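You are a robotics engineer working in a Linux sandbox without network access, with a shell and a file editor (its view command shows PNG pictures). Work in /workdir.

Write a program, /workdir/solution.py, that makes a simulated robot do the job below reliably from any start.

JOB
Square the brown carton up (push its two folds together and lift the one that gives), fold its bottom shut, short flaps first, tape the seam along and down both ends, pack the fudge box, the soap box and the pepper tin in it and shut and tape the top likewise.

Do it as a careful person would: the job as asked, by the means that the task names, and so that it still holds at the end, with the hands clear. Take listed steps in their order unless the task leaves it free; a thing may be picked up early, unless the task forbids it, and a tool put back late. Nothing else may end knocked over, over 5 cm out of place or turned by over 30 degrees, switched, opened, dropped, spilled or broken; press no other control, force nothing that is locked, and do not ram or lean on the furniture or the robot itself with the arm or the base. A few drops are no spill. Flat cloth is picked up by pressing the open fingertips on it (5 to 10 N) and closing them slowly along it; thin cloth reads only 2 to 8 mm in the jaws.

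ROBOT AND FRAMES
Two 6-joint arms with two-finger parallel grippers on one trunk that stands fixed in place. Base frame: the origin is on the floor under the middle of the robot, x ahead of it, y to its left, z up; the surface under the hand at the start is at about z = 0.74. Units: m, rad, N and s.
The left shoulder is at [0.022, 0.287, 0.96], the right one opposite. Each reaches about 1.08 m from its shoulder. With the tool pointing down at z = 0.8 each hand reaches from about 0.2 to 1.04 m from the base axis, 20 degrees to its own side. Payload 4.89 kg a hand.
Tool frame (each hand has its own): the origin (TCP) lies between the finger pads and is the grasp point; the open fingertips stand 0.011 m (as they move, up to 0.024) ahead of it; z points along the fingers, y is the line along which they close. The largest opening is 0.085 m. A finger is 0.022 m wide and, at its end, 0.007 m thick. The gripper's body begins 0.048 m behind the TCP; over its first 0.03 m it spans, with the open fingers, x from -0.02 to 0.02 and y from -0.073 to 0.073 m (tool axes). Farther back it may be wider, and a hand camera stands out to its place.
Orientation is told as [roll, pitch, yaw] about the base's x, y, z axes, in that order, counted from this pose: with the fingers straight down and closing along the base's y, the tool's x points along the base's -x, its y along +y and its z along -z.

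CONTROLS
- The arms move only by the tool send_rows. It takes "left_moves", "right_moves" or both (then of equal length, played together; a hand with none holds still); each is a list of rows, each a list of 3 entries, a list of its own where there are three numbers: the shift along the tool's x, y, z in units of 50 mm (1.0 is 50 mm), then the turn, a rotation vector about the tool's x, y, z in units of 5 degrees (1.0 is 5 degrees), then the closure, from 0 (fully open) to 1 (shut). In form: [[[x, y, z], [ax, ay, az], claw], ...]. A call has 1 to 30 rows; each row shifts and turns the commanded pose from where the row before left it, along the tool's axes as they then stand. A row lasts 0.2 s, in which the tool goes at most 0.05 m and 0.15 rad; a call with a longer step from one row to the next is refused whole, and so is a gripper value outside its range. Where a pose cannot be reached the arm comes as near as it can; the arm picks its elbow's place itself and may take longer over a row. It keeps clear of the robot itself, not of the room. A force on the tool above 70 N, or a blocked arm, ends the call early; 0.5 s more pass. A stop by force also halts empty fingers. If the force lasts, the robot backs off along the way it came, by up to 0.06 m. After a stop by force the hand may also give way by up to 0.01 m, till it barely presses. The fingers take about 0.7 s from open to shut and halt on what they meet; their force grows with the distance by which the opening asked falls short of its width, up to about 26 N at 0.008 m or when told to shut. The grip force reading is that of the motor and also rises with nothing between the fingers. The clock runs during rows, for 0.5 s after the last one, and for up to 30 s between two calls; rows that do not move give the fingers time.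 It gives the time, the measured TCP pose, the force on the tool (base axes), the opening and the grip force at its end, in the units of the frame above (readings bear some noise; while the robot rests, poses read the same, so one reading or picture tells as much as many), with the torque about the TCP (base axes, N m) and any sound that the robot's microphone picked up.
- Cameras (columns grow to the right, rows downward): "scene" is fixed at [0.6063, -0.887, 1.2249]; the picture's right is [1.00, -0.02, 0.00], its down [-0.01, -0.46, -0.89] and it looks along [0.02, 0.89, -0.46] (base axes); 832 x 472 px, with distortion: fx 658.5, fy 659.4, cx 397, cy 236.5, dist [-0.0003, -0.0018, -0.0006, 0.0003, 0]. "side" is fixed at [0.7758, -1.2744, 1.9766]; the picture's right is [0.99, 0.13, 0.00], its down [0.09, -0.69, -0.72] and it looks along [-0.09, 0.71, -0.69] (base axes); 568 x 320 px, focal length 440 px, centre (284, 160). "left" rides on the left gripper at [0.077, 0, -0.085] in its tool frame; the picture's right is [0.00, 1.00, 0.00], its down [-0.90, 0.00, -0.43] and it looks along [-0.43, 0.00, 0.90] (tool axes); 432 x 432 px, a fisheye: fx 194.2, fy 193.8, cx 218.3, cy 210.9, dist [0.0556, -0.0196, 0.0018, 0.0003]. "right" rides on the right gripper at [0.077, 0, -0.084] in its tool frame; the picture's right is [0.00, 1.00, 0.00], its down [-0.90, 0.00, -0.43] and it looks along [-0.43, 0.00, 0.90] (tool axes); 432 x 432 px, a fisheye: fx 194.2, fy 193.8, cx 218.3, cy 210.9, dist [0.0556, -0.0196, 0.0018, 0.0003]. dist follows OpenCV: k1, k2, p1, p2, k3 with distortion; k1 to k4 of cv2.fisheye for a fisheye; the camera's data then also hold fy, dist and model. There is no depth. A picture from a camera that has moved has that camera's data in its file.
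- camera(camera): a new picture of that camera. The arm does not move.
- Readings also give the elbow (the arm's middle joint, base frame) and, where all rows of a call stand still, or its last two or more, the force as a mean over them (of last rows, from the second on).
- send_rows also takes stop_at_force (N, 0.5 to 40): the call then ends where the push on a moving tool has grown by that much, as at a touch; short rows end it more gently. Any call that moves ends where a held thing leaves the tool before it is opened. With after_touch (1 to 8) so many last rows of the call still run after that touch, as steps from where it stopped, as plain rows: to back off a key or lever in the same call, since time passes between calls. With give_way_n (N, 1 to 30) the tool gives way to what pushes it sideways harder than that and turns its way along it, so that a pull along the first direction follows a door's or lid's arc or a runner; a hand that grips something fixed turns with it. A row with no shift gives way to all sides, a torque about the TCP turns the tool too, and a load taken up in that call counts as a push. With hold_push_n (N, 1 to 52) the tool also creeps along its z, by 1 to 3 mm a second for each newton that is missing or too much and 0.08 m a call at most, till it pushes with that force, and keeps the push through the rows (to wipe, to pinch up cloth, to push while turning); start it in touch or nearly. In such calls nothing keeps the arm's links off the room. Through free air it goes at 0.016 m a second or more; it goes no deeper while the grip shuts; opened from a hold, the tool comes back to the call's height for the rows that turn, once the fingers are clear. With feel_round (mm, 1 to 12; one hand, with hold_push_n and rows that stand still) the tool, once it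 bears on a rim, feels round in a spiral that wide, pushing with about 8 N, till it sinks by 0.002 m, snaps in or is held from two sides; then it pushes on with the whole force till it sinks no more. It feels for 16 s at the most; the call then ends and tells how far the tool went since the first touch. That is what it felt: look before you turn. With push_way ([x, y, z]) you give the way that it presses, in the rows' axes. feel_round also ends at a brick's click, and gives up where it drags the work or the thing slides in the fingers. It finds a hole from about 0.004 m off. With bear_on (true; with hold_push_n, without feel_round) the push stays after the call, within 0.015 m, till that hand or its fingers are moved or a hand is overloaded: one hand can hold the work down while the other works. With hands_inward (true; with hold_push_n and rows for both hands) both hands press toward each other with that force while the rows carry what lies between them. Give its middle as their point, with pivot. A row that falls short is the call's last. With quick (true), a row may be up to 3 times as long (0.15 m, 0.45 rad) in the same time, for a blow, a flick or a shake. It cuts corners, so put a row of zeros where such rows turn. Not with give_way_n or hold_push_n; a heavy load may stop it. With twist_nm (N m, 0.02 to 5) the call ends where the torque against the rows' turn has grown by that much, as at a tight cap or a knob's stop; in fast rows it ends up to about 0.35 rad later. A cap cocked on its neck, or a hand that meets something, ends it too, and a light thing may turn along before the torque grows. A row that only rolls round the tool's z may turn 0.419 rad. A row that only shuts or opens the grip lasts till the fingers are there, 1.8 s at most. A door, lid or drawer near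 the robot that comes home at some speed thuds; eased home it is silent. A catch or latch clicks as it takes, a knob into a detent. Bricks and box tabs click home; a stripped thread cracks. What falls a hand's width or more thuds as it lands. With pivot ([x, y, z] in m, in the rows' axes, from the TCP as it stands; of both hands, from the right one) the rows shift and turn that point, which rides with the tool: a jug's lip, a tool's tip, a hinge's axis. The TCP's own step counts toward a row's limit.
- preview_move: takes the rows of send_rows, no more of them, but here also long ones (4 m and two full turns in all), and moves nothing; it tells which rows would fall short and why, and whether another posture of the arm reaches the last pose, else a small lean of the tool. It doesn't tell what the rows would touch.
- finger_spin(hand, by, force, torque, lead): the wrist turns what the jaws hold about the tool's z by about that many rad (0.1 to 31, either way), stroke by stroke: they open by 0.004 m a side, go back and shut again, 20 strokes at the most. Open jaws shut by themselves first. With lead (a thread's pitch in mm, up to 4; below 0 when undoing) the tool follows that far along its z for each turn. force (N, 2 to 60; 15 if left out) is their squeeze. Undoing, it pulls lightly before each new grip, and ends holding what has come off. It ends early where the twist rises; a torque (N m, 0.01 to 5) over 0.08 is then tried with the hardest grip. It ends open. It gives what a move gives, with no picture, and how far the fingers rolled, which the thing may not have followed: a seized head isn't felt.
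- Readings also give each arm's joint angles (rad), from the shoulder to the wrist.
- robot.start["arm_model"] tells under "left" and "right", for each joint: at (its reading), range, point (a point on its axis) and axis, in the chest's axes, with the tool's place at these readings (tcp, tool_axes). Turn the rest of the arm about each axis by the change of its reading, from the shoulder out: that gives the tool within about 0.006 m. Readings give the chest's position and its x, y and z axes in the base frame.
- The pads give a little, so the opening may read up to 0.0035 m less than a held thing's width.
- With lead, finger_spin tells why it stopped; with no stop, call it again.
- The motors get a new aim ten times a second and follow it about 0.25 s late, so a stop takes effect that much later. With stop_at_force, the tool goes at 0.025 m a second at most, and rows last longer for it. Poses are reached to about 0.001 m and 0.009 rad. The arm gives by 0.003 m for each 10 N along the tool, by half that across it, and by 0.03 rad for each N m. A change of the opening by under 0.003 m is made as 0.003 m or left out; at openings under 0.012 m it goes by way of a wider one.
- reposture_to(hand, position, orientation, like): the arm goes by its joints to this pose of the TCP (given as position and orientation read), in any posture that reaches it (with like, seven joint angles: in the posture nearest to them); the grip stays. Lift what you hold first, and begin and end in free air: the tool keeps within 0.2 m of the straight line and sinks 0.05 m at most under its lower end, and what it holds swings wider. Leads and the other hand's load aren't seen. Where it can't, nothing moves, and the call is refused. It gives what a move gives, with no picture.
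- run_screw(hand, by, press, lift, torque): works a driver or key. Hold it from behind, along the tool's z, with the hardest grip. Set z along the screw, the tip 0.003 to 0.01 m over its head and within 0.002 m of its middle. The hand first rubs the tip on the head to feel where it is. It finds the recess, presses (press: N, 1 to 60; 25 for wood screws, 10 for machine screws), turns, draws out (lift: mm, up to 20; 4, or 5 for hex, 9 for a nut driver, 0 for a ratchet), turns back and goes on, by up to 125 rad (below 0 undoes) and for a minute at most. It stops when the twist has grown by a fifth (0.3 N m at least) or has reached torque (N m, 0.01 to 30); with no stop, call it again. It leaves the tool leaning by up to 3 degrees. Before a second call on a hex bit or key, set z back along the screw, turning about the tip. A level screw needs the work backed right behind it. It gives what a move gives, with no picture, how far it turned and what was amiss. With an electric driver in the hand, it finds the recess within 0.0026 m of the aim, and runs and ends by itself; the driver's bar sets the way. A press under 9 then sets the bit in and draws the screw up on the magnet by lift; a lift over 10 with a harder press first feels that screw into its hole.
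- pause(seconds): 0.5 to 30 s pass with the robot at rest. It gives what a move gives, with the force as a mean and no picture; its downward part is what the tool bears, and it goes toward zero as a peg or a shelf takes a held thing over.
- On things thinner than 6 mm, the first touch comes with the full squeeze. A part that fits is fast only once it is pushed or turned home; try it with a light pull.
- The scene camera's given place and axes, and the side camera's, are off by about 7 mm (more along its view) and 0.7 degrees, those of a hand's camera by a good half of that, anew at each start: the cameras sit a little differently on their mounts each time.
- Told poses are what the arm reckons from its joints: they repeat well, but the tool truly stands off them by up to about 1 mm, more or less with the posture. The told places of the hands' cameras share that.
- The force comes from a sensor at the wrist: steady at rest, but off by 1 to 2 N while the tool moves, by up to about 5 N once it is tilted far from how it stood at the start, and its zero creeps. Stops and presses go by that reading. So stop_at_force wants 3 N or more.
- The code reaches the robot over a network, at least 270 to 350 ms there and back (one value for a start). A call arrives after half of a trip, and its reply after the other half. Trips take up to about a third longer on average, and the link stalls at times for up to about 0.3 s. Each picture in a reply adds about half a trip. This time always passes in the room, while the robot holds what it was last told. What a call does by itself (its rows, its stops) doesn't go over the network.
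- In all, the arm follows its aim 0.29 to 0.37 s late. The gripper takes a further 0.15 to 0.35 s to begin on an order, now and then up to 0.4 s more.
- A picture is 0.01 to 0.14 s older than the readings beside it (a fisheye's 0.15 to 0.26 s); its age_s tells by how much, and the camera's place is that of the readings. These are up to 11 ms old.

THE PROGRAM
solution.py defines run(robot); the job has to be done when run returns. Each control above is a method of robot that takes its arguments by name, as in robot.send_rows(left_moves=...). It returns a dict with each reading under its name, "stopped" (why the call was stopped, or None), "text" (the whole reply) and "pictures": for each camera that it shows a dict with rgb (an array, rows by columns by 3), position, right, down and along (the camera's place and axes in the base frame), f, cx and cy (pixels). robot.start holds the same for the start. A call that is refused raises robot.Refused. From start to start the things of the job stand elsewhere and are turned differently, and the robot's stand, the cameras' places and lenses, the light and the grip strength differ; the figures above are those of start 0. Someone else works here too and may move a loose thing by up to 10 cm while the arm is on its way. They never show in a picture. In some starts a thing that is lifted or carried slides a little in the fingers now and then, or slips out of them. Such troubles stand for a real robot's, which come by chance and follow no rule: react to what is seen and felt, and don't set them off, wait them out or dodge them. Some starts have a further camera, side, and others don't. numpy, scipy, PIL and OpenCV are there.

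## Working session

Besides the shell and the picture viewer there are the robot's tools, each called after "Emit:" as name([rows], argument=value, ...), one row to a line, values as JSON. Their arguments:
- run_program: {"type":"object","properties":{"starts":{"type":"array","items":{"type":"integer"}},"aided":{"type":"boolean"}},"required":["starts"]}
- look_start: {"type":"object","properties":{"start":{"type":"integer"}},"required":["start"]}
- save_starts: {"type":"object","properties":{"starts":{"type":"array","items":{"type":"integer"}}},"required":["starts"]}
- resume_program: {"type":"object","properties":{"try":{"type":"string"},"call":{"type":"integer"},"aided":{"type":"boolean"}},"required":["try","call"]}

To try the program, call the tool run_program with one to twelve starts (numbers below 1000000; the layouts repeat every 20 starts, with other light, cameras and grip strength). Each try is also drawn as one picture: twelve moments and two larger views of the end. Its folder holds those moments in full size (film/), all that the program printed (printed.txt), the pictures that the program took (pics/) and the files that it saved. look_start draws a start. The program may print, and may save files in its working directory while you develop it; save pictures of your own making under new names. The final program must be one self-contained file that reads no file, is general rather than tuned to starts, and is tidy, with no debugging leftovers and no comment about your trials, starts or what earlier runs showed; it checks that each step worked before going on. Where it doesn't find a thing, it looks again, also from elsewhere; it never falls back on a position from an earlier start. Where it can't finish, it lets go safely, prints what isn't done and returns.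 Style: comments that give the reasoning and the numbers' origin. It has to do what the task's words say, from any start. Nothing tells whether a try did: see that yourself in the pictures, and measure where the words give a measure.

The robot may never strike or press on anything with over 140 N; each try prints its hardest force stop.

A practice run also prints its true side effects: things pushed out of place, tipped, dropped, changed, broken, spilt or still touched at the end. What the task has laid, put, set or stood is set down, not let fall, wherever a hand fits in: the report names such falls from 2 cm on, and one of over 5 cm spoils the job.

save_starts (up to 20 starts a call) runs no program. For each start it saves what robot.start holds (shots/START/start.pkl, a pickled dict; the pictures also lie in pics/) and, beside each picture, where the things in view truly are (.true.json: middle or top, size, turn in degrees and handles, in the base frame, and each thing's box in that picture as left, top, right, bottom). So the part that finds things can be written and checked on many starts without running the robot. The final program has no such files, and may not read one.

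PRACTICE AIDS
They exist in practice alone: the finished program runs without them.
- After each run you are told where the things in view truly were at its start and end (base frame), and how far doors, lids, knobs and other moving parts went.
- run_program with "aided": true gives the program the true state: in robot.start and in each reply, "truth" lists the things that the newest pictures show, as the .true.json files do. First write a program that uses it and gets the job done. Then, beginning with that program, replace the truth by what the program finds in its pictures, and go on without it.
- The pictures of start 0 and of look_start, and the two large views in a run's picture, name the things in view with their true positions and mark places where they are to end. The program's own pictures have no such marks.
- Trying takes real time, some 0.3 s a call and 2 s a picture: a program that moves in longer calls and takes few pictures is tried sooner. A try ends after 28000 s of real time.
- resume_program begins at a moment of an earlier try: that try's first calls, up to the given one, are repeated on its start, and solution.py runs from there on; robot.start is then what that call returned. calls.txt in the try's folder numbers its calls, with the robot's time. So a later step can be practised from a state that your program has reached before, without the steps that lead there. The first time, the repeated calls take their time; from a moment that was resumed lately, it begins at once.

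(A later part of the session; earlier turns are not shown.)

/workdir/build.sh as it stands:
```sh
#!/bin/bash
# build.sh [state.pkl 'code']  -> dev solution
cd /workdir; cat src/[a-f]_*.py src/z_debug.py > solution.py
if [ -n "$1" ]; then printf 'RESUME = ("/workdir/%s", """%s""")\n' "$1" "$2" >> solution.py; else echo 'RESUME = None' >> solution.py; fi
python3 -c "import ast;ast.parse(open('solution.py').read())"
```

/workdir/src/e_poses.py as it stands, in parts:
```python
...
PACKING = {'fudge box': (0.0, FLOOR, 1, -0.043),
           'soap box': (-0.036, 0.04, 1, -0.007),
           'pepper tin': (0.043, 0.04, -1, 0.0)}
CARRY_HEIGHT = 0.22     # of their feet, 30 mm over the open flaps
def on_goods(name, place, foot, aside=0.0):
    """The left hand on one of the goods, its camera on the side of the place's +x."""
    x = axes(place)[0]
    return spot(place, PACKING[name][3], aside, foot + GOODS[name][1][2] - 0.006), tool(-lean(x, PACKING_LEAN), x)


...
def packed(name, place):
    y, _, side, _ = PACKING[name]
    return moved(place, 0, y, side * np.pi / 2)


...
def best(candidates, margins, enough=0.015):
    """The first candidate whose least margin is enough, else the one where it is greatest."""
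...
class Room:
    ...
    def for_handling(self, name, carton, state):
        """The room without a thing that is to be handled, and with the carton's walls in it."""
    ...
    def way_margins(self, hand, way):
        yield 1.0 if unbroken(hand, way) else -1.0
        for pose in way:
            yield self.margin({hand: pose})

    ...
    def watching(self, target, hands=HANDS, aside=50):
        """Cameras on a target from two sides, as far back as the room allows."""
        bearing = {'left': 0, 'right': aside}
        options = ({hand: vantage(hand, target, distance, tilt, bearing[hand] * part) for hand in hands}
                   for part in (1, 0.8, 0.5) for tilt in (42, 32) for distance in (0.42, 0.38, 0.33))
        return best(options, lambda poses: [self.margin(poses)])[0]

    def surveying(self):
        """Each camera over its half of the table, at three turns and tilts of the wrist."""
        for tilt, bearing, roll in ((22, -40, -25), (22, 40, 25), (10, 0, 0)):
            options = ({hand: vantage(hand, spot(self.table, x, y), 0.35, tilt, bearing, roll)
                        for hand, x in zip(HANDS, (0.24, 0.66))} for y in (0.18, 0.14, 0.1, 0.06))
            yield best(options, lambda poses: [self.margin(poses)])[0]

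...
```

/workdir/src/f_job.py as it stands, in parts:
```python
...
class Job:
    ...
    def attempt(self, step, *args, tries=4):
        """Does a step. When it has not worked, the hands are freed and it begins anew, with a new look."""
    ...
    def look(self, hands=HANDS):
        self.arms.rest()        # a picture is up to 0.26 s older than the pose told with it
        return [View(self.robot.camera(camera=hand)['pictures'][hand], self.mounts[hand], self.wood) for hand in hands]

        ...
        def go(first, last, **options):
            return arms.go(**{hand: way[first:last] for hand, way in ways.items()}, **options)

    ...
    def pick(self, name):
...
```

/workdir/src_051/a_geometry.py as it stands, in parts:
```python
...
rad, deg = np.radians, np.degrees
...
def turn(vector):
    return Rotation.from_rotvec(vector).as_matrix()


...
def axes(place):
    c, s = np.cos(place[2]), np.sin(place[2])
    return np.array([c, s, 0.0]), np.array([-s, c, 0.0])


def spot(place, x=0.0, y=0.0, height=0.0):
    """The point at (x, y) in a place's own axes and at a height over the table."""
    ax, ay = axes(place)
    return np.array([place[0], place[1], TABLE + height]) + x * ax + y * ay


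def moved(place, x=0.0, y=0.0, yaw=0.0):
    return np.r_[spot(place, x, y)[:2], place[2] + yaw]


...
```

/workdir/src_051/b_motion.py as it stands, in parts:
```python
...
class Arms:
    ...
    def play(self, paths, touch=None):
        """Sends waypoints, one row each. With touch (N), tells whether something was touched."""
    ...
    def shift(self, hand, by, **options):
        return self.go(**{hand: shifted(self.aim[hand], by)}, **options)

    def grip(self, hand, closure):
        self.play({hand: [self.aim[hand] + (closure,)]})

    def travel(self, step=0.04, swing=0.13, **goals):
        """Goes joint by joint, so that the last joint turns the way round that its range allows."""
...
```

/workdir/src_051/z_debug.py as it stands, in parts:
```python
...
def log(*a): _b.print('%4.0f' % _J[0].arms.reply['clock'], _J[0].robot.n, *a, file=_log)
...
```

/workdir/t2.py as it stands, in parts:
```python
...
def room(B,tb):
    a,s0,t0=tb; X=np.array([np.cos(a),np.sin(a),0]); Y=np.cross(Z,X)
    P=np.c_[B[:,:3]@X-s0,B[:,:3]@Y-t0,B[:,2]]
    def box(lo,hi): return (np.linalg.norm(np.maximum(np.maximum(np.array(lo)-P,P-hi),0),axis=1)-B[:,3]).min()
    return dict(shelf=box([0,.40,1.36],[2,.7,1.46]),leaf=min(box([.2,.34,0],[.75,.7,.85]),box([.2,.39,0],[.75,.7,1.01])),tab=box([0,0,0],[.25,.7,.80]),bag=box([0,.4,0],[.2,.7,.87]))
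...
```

View /workdir/v/a.png

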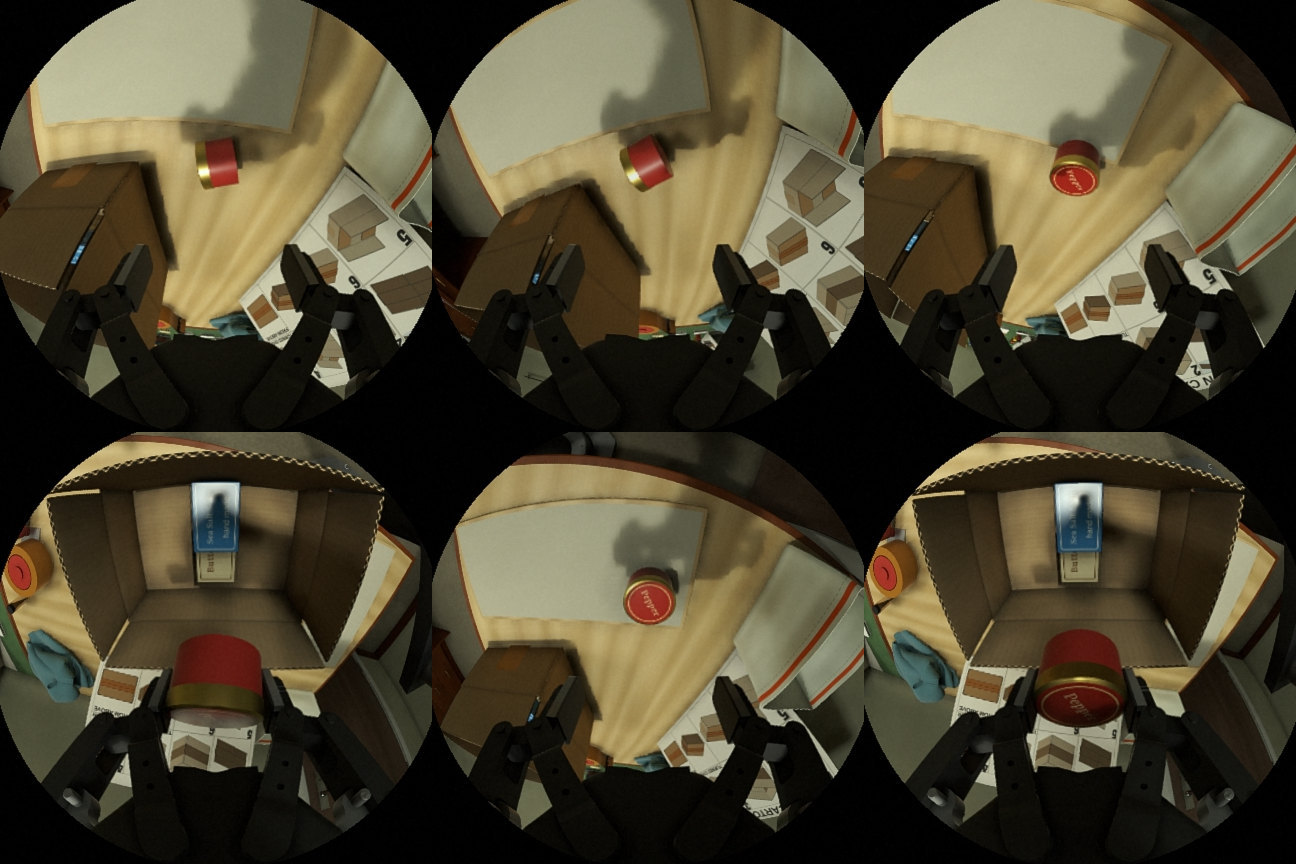

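```bash
cd /workdir; cat > exp_top.txt <<'EOF'
def topple(self, name, yaw):
    arms = self.arms
    self.room.goods[name] = packed(name, self.carton); self.feet[name] = PACKING[name][1]
    arms.travel(**{**self.watching(self.carton), 'left': on_goods(name, packed(name, self.carton), CARRY_HEIGHT) + (0,)})
    place, foot = packed(name, self.carton), PACKING[name][1]
    arms.go(step=0.015, left=on_goods(name, place, foot + 0.02)); arms.go(step=0.005, touch=6, left=on_goods(name, place, foot))
    arms.grip('left', 1); arms.go(step=0.015, left=on_goods(name, place, CARRY_HEIGHT))
    home, foot = self.homes[name]; room = self.room.for_handling(name, self.carton, self.state); room.goods = {}
    def ways():
        for dy in (yaw, 0, -yaw, 2 * yaw):
            for s in (1, -1):
                place = moved(home, yaw=dy); p, r = on_goods(name, place, foot + 0.05); c = spot(place, 0, 0, foot + 0.068)
                yield [on_goods(name, place, CARRY_HEIGHT)] + [(c + up * Z + q @ (p - c), q @ r) for a, up in ((0, .1), (36, .06), (72, .03), (72, -0.008)) for q in [turn(rad(a) * s * axes(place)[0])]]
    way, m = best(ways(), lambda w: room.way_margins('left', w), 0.003); log('topple margin', m)
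    arms.travel(step=0.03, left=way[0]); arms.go(step=0.015, left=way[1:]); arms.grip('left', 0.1)
    arms.shift('left', -0.03 * arms.aim['left'][1][:, 2]); arms.shift('left', 0.2 * Z)
    self.room.goods[name] = home; self.feet[name] = foot
    arms.travel(**list(self.room.surveying())[-1]); self.look(); log(name, _T.get(name))
topple(self, 'soap box', 0.3)
topple(self, 'fudge box', 0.3)
for name in ('fudge box', 'soap box'):
    self.attempt(self.pack, name, tries=5)
EOF
./build.sh runs/051_start300/state_349.pkl "$(cat exp_top.txt)"
```

```text
(no output)
```

Emit:
resume_program(try="051_start300", call=349, aided=true)

```text
start 300: the program ran to its end; ended at 934 s after 84 calls; force stops 0; side effects: none; picture: runs/054_start300/film.png
truly, at the start (base frame, m): brown carton middle [0.611, -0.115, 0.742], turned -37.0 degrees; fudge box middle [0.351, -0.02, 0.767], turned -36.0 degrees; brown carton inside top [0.585, -0.151, 0.828], turned -37.0 degrees; soap box middle [0.415, 0.07, 0.766], turned -36.0 degrees; pepper tin middle [0.479, 0.16, 0.768], turned -36.0 degrees; brown carton back bottom flap middle [0.69, -0.292, 0.752], turned to 0.0 degrees (shut 90.0, open 0.0); brown carton right bottom flap middle [0.721, -0.31, 0.745], turned to -0.0 degrees (shut 90.0, open 0.0); brown carton back wall middle [0.747, -0.218, 0.752], turned to 178.0 degrees (shut 90.0, open 0.0); brown carton right wall middle [0.775, -0.239, 0.745], turned to 2.0 degrees (shut 90.0, open 0.0); brown carton front bottom flap middle [0.555, -0.19, 0.742], turned to 0.0 degrees (shut 90.0, open 0.0); open gear bag middle [0.619, 0.315, 0.794]; brown carton left bottom flap middle [0.529, -0.166, 0.749], turned to 0.0 degrees (shut 90.0,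 open 0.0); narrow board middle [0.415, 0.07, 0.744], turned -36.0 degrees; brown carton back top flap middle [0.803, -0.143, 0.752], turned to 0.0 degrees (shut 90.0, open 0.0); red tape gun middle [0.869, -0.36, 0.769], turned 36.0 degrees; brown carton left wall middle [0.583, -0.094, 0.749], turned to 2.0 degrees (shut 90.0, open 0.0)
truly, at the end (base frame, m): brown carton middle [0.618, -0.087, 0.792], turned -30.0 degrees; fudge box middle [0.573, -0.163, 0.762], turned 60.0 degrees; brown carton inside top [0.575, -0.162, 0.748], turned -30.0 degrees; soap box middle [0.556, -0.195, 0.797], turned -120.0 degrees; pepper tin middle [0.559, 0.068, 0.768], turned -19.0 degrees; brown carton back top flap middle [0.532, -0.237, 0.886], turned to 0.7 degrees (shut 90.0, open 0.0); brown carton front top flap middle [0.618, -0.087, 0.886], turned to 0.6 degrees (shut 90.0, open 0.0); brown carton left top flap middle [0.47, -0.102, 0.882], turned to 1.3 degrees (shut 90.0, open 0.0); brown carton right top flap middle [0.68, -0.222, 0.882], turned to 1.4 degrees (shut 90.0, open 0.0); brown carton back wall middle [0.532, -0.237, 0.792], turned to 90.2 degrees (shut 90.0, open 0.0); brown carton left wall middle [0.469, -0.102, 0.792], turned to 89.8 degrees (shut 90.0, open 0.0); brown carton right wall middle [0.681, -0.223, 0.792], turned to 89.8 degrees (shut 90.0, open 0.0); brown carton back bottom flap middle [0.553, -0.2, 0.742], turned to 90.0 degrees (shut 90.0, open 0.0); brown carton left bottom flap middle [0.507, -0.123, 0.745], turned to 89.8 degrees (shut 90.0, open 0.0); brown carton right bottom flap middle [0.643, -0.201, 0.746], turned to 90.4 degrees (shut 90.0, open 0.0); brown carton front bottom flap middle [0.597, -0.124, 0.742], turned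 to 90.1 degrees (shut 90.0, open 0.0)
truly, parts that move: brown carton back bottom flap turns from 90 (shut) to 0 (open) degrees: 0 at the start, 0 to 90.1 on the way, 90 at the end; brown carton right bottom flap turns from 90 (shut) to 0 (open) degrees: -0 at the start, -0 to 90.4 on the way, 90.4 at the end; brown carton back wall turns from 90 (shut) to 0 (open) degrees: 178 at the start, 90.2 to 178 on the way, 90.2 at the end; brown carton right wall turns from 90 (shut) to 0 (open) degrees: 2 at the start, 2 to 89.8 on the way, 89.8 at the end; brown carton front bottom flap turns from 90 (shut) to 0 (open) degrees: 0 at the start, 0 to 90.1 on the way, 90.1 at the end; brown carton left bottom flap turns from 90 (shut) to 0 (open) degrees: 0 at the start, 0 to 89.8 on the way, 89.8 at the end; brown carton back top flap turns from 90 (shut) to 0 (open) degrees: 0 at the start, 0 to 0.7 on the way, 0.7 at the end; brown carton left wall turns from 90 (shut) to 0 (open) degrees: 2 at the start, 2 to 89.8 on the way, 89.8 at the end
DONE
```

```bash
cd /workdir; grep -v "   roll" runs/054_start300/log.txt | cut -c1-250 | head -40; ls runs/054_start300/pics | tr '\n' ' '
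```

```text
 757 354 topple margin 0.012201876448206613
 775 363 soap box {'name': 'soap box', 'centre': [0.41, 0.045, 0.766], 'size': [0.085, 0.054, 0.034], 'yaw': -12.0, 'tilt': 0, 'foot_top_z': [0.749, 0.783]}
 792 368 topple margin 0.012819910436956435
 814 377 fudge box {'name': 'fudge box', 'centre': [0.374, -0.07, 0.767], 'size': [0.12, 0.055, 0.036], 'yaw': 36.0, 'tilt': 0, 'foot_top_z': [0.749, 0.785]}
 814 377 >> pack fudge box
 820 381 find_carton<pack carton 0.53 moved [0 -0 -0.4] err [-2 -1 0.1] 
 828 385 pick<pack fudge box [0.79 0.48] True 0.009 moved [-48 28 71.9] err [-0 1 0.4]
 836 388 pick<pack fudge box [0.68 0.4 ] True 0.009 moved [0 0 -0.1] err [-0 0 0.3]
 855 397 find_carton<pack carton 0.55 moved [7 -2 -0.2] err [5 -3 -0.1] 
 855 397 check_goods<pack slip 0.56 [ 0.8  2.  -1.6] true dz dx [3. 1. 1.]
 868 400   ! set_down<pack ['touch']
 877 405 find_carton<pack carton 0.56 moved [0 1 0.2] err [-1 0 0.3] 
 877 405 pack fudge box [0.82 0.66] True 0.004 moved [-1 -0 -0.6] err [0 -0 -0.3]
 877 405 >> pack soap box
 882 409 find_carton<pack carton 0.55 moved [0 -1 -0.2] err [-1 -1 0.1] 
 890 413 pick<pack soap box [0.75 0.54] True 0.009 moved [-2 12 22.8] err [-0 0 0.4]
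 894 416 pick<pack soap box [0.73 0.52] True 0.009 moved [0 -0 -0.2] err [-0 0 0.2]
 914 425 find_carton<pack carton 0.54 moved [2 -1 -1.2] err [1 -2 -1.1] 
 914 425 check_goods<pack slip 0.74 [ 0.7 -1.4 -0.3] true dz dx [-0. -1.  0.]
 925 428   ! set_down<pack ['touch']
 933 433 find_carton<pack carton 0.54 moved [-0 -0 -0.1] err [-1 -1 -0.0] 
 933 433 pack soap box [0.86 0.6 ] True 0.04 moved [-0 -0 -0.3] err [-0 -1 0.2]
 933 433 DONE
412_left.json 412_left.png 413_right.json 413_right.png 427_left.json 427_left.png 428_right.json 428_right.png 431_left.json 431_left.png 432_right.json 432_right.png 437_left.json 437_left.png 440_left.json 440_left.png 448_left.json 448_left.png 449_right.json 449_right.png 457_left.json 457_left.png 458_right.json 458_right.png 461_left.json 461_left.png 462_right.json 462_right.png 466_left.json 466_left.png 469_left.json 469_left.png 478_left.json 478_left.png 479_right.json 479_right.png 486_left.json 486_left.png 487_right.json 487_right.png 
```

```bash
cd /workdir; cat > exp_top.txt <<'EOF'
def topple(self, name, yaw):
    arms = self.arms
    self.room.goods[name] = packed(name, self.carton); self.feet[name] = PACKING[name][1]
    arms.travel(**{**self.watching(self.carton), 'left': on_goods(name, packed(name, self.carton), CARRY_HEIGHT) + (0,)})
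    place, foot = packed(name, self.carton), PACKING[name][1]
    arms.go(step=0.015, left=on_goods(name, place, foot + 0.02)); arms.go(step=0.005, touch=6, left=on_goods(name, place, foot))
    arms.grip('left', 1); arms.go(step=0.015, left=on_goods(name, place, CARRY_HEIGHT))
    home, foot = self.homes[name]; room = self.room.for_handling(name, self.carton, self.state); room.goods = {}
    for A, U in ((92, 0.012), (100, 0.025), (85, 0.0), (92, 0.03)):
        def ways():
            for dy in (yaw, 0, -yaw, 2 * yaw, 4 * yaw, -3 * yaw):
                for s in (1, -1):
                    place = moved(home, yaw=dy); p, r = on_goods(name, place, foot + 0.05); c = spot(place, 0, 0, foot + 0.068)
                    yield [on_goods(name, place, CARRY_HEIGHT)] + [(c + up * Z + q @ (p - c), q @ r) for a, up in ((0, .1), (45, .07), (A, .05), (A, U)) for q in [turn(rad(a) * s * axes(place)[0])]]
        way, m = best(ways(), lambda w: room.way_margins('left', w), 0.003); log('topple margin', m)
        if m < -0.012: continue
        arms.travel(step=0.03, left=way[0]); arms.go(step=0.015, left=way[1:])
        p, r = arms.aim['left']
        with contextlib.suppress(Trouble): arms.play({'left': [(p, r, 0.28), (p, r, 0.28), (p - 0.045 * r[:, 2], r, 0.28)]})
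        arms.shift('left', 0.2 * Z)
        self.room.goods[name] = home; self.feet[name] = foot
        arms.travel(**list(self.room.surveying())[-1]); self.look(); log(name, _T.get(name))
        if 60 < _T[name]['tilt'] < 120: return
        self.pick(name); self.load = None
topple(self, 'soap box', 0.3)
topple(self, 'fudge box', 0.3)
for name in ('fudge box', 'soap box'):
    with contextlib.suppress(Trouble): self.attempt(self.pack, name, tries=4)
EOF
./build.sh runs/051_start300/state_349.pkl "$(cat exp_top.txt)"
```

```text
(no output)
```

Emit:
resume_program(try="051_start300", call=349, aided=true)

```text
start 300: the program ran to its end; ended at 1291 s after 264 calls; force stops 0; side effects: gift soap on the floor; gift soap was dropped, not set down; picture: runs/055_start300/film.png
truly, at the start (base frame, m): brown carton middle [0.611, -0.115, 0.742], turned -37.0 degrees; fudge box middle [0.351, -0.02, 0.767], turned -36.0 degrees; brown carton inside top [0.585, -0.151, 0.828], turned -37.0 degrees; soap box middle [0.415, 0.07, 0.766], turned -36.0 degrees; pepper tin middle [0.479, 0.16, 0.768], turned -36.0 degrees; brown carton back bottom flap middle [0.69, -0.292, 0.752], turned to 0.0 degrees (shut 90.0, open 0.0); brown carton right bottom flap middle [0.721, -0.31, 0.745], turned to -0.0 degrees (shut 90.0, open 0.0); brown carton back wall middle [0.747, -0.218, 0.752], turned to 178.0 degrees (shut 90.0, open 0.0); brown carton right wall middle [0.775, -0.239, 0.745], turned to 2.0 degrees (shut 90.0, open 0.0); brown carton front bottom flap middle [0.555, -0.19, 0.742], turned to 0.0 degrees (shut 90.0, open 0.0); open gear bag middle [0.619, 0.315, 0.794]; brown carton left bottom flap middle [0.529, -0.166, 0.749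], turned to 0.0 degrees (shut 90.0, open 0.0); narrow board middle [0.415, 0.07, 0.744], turned -36.0 degrees; brown carton back top flap middle [0.803, -0.143, 0.752], turned to 0.0 degrees (shut 90.0, open 0.0); red tape gun middle [0.869, -0.36, 0.769], turned 36.0 degrees; brown carton left wall middle [0.583, -0.094, 0.749], turned to 2.0 degrees (shut 90.0, open 0.0)
truly, at the end (base frame, m): brown carton middle [0.618, -0.087, 0.792], turned -30.0 degrees; fudge box middle [0.346, -0.036, 0.767], turned 126.0 degrees; brown carton inside top [0.575, -0.162, 0.748], turned -30.0 degrees; soap box middle [0.386, 0.35, 0.027], turned 60.0 degrees; pepper tin middle [0.559, 0.068, 0.768], turned -19.0 degrees; brown carton left top flap middle [0.47, -0.102, 0.882], turned to 1.3 degrees (shut 90.0, open 0.0); brown carton front top flap middle [0.618, -0.087, 0.886], turned to 0.6 degrees (shut 90.0, open 0.0); brown carton right top flap middle [0.68, -0.222, 0.882], turned to 1.4 degrees (shut 90.0, open 0.0); brown carton left wall middle [0.469, -0.102, 0.792], turned to 89.8 degrees (shut 90.0, open 0.0); brown carton back top flap middle [0.532, -0.237, 0.886], turned to 0.7 degrees (shut 90.0, open 0.0); red tape gun middle [0.871, -0.381, 0.769], turned 38.0 degrees; brown carton right wall middle [0.681, -0.223, 0.792], turned to 89.8 degrees (shut 90.0, open 0.0); brown carton left bottom flap middle [0.507, -0.123, 0.745], turned to 89.8 degrees (shut 90.0, open 0.0); brown carton front bottom flap middle [0.597, -0.124, 0.742], turned to 90.1 degrees (shut 90.0, open 0.0); brown carton back wall middle [0.532, -0.237, 0.792], turned to 90.2 degrees (shut 90.0, open 0.0); narrow board middle [0.415, 0.07, 0.744], turned -36.0 degrees
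truly, parts that move: brown carton back bottom flap turns from 90 (shut) to 0 (open) degrees: 0 at the start, 0 to 90.1 on the way, 90 at the end; brown carton right bottom flap turns from 90 (shut) to 0 (open) degrees: -0 at the start, -0 to 90.4 on the way, 90.4 at the end; brown carton back wall turns from 90 (shut) to 0 (open) degrees: 178 at the start, 90.2 to 178 on the way, 90.2 at the end; brown carton right wall turns from 90 (shut) to 0 (open) degrees: 2 at the start, 2 to 89.8 on the way, 89.8 at the end; brown carton front bottom flap turns from 90 (shut) to 0 (open) degrees: 0 at the start, 0 to 90.1 on the way, 90.1 at the end; brown carton left bottom flap turns from 90 (shut) to 0 (open) degrees: 0 at the start, 0 to 89.8 on the way, 89.8 at the end; brown carton back top flap turns from 90 (shut) to 0 (open) degrees: 0 at the start, 0 to 0.7 on the way, 0.7 at the end; brown carton left wall turns from 90 (shut) to 0 (open) degrees: 2 at the start, 2 to 89.8 on the way, 89.8 at the end
pack, try 1: a move ended early (out of reach)
pack, try 2: the fudge box is not found
pack, try 3: the fudge box is not found
pack, try 4: a place is out of reach
pack, try 1: the soap box is not found
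pack, try 2: the soap box is not found
pack, try 3: the soap box is not found
pack, try 4: the soap box is not found
DONE
```

```bash
cd /workdir; grep -v "   roll" runs/055_start300/log.txt | cut -c1-220 | head -50; ls runs/055_start300/pics | grep left.png | tr '\n' ' '
```

```text
 757 354 topple margin 0.006655798305749501
 770 359   ! topple ['heard: thud, thud']
 776 362 soap box {'name': 'soap box', 'centre': [0.386, 0.35, 0.027], 'size': [0.085, 0.054, 0.034], 'yaw': 60.0, 'tilt': 90, 'foot_top_z': [0.0, 0.054]}
 794 367 topple margin -0.006992147830184819
 812 375 fudge box {'name': 'fudge box', 'centre': [0.382, -0.005, 0.776], 'size': [0.12, 0.055, 0.036], 'yaw': -25.0, 'tilt': 90, 'foot_top_z': [0.749, 0.804]}
 812 375 >> pack fudge box
 818 379 find_carton<pack carton 0.55 moved [0 0 -0.1] err [-2 0 0.4] 
 826 383 pick<pack fudge box [0.34 0.71] True 0.009 moved [-17 -30 10.4] err [-0 0 -0.1]
 835 386 pick<pack fudge box [0.38 0.65] True 0.009 moved [-4 -1 0.3] err [4 1 0.2]
 860 393   ! lay_flat<pick<pack ['left hand out of reach, approached as far as the arm can: row 8 (row 8: the arm would meet the other arm; short by 0.006 m and 0.0']
 862 393 PRINT pack, try 1: a move ended early (out of reach)
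 862 394   ! free_hands ['left hand out of reach, approached as far as the arm can: row 1 (row 1: the arm would meet the other arm; short by 0.008 m and 0.0']
 864 395   ! free_hands ['left hand out of reach, approached as far as the arm can: row 1 (row 1: the arm would meet the other arm; short by 0.008 m and 0.0']
 865 396   ! free_hands ['left hand out of reach, approached as far as the arm can: row 1 (row 1: the arm would meet the other arm; short by 0.018 m and 0.0']
 866 397   ! free_hands ['left hand out of reach, approached as far as the arm can: row 1 (row 1: the arm would meet the other arm; short by 0.019 m and 0.0']
 871 398 >> pack fudge box
 876 402 find_carton<pack carton 0.55 moved [0 0 0.0] err [-1 0 0.4] 
 884 406 pick<pack fudge box [0.16 0.37] False 0.009 moved [33 68 -20.3] err [-3 75 8.9]
 891 409 pick<pack fudge box [0.43 0.46] True 0.0 moved [99 -14 -20.2] err [94 35 9.0]
 897 412 pick<pack fudge box [0.32 0.51] True 0.0 moved [69 1 -89.9] err [162 47 -80.9]
 905 415 pick<pack fudge box [0.33 0.53] True 0.0 moved [56 14 -0.1] err [185 -6 -81.0]
 910 418 pick<pack fudge box [0.35 0.54] True 0.0 moved [35 12 -0.4] err [202 -39 -81.4]
 919 421 pick<pack fudge box [0.34 0.54] True 0.0 moved [-43 -6 0.4] err [190 2 -81.0]
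 919 421 PRINT pack, try 2: the fudge box is not found
 930 424 >> pack fudge box
 934 428 find_carton<pack carton 0.54 moved [-0 -0 -0.1] err [-2 0 0.3] 
 944 432 pick<pack fudge box [0.35 0.59] True 0.0 moved [52 11 0.2] err [209 -47 -80.9]
 954 435 pick<pack fudge box [0.35 0.47] True 0.0 moved [-48 -11 3.3] err [190 -2 -77.5]
 964 438 pick<pack fudge box [0.43 0.63] True 0.0 moved [52 4 -3.6] err [206 -52 -81.1]
 974 441 pick<pack fudge box [0.37 0.53] True 0.0 moved [-30 -7 -0.2] err [195 -24 -81.3]
 984 444 pick<pack fudge box [0.33 0.43] True 0.0 moved [-59 41 45.2] err [226 40 -36.2]
 984 444 PRINT pack, try 3: the fudge box is not found
 994 447 >> pack fudge box
 999 451 find_carton<pack carton 0.53 moved [0 0 0.0] err [-2 0 0.3] 
1007 455 pick<pack fudge box [0.27 0.44] True 0.0 moved [84 36 -0.3] err [315 20 -36.4]
1017 458 pick<pack fudge box [0.22 0.37] False 0.0 moved [9 -43 1.0] err [297 -21 -35.5]
1017 458 PRINT pack, try 4: a place is out of reach
1028 461 >> pack soap box
1033 465 find_carton<pack carton 0.54 moved [0 -0 -0.1] err [-1 0 0.3] 
1040 469 pick<pack soap box [0 0] False 0.009 moved [28 167 35.4] err [-392 -121 -60.0]
1045 472 pick<pack soap box [0 0] False 0.009 moved [28 167 35.4] err [-392 -121 -60.0]
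1050 475 pick<pack soap box [0 0] False 0.009 moved [28 167 35.4] err [-392 -121 -60.0]
1054 478 pick<pack soap box [0.37 0.43] False 0.009 moved [38 416 -54.9] err [-639 -89 29.7]
1060 481 pick<pack soap box [0 0] False 0.009 moved [28 167 35.4] err [-392 -121 -60.0]
1065 484 pick<pack soap box [0.35 0.45] False 0.009 moved [37 417 -54.4] err [-640 -89 30.2]
1070 487 pick<pack soap box [0 0] False 0.009 moved [28 167 35.4] err [-392 -121 -60.0]
1075 490 pick<pack soap box [0.39 0.39] False 0.009 moved [35 421 -55.2] err [-644 -91 29.4]
1081 493 pick<pack soap box [0 0] False 0.009 moved [28 167 35.4] err [-392 -121 -60.0]
1085 496 pick<pack soap box [0.36 0.39] False 0.009 moved [31 425 -56.1] err [-649 -94 28.5]
1085 496 PRINT pack, try 1: the soap box is not found
411_left.png 425_left.png 429_left.png 435_left.png 438_left.png 454_left.png 459_left.png 462_left.png 465_left.png 468_left.png 471_left.png 475_left.png 481_left.png 486_left.png 489_left.png 492_left.png 496_left.png 499_left.png 505_left.png 510_left.png 513_left.png 520_left.png 525_left.png 528_left.png 531_left.png 534_left.png 537_left.png 540_left.png 543_left.png 546_left.png 549_left.png 553_left.png 559_left.png 564_left.png 567_left.png 570_left.png 573_left.png 576_left.png 579_left.png 582_left.png 585_left.png 589_left.png 592_left.png 598_left.png 603_left.png 606_left.png 609_left.png 612_left.png 615_left.png 618_left.png 621_left.png 625_left.png 628_left.png 631_left.png 637_left.png 642_left.png 645_left.png 648_left.png 651_left.png 654_left.png 657_left.png 660_left.png 664_left.png 667_left.png 670_left.png 
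```

```bash
cd /workdir; python3 - <<'EOF'
from PIL import Image
fs=['435_left','438_left','459_left','462_left','465_left','468_left']
im=Image.new('RGB',(432*3,432*2))
for i,f in enumerate(fs): im.paste(Image.open(f'runs/055_start300/pics/{f}.png'),(432*(i%3),432*(i//3)))
im.save('v/a.png')
EOF
```

```text
(no output)
```

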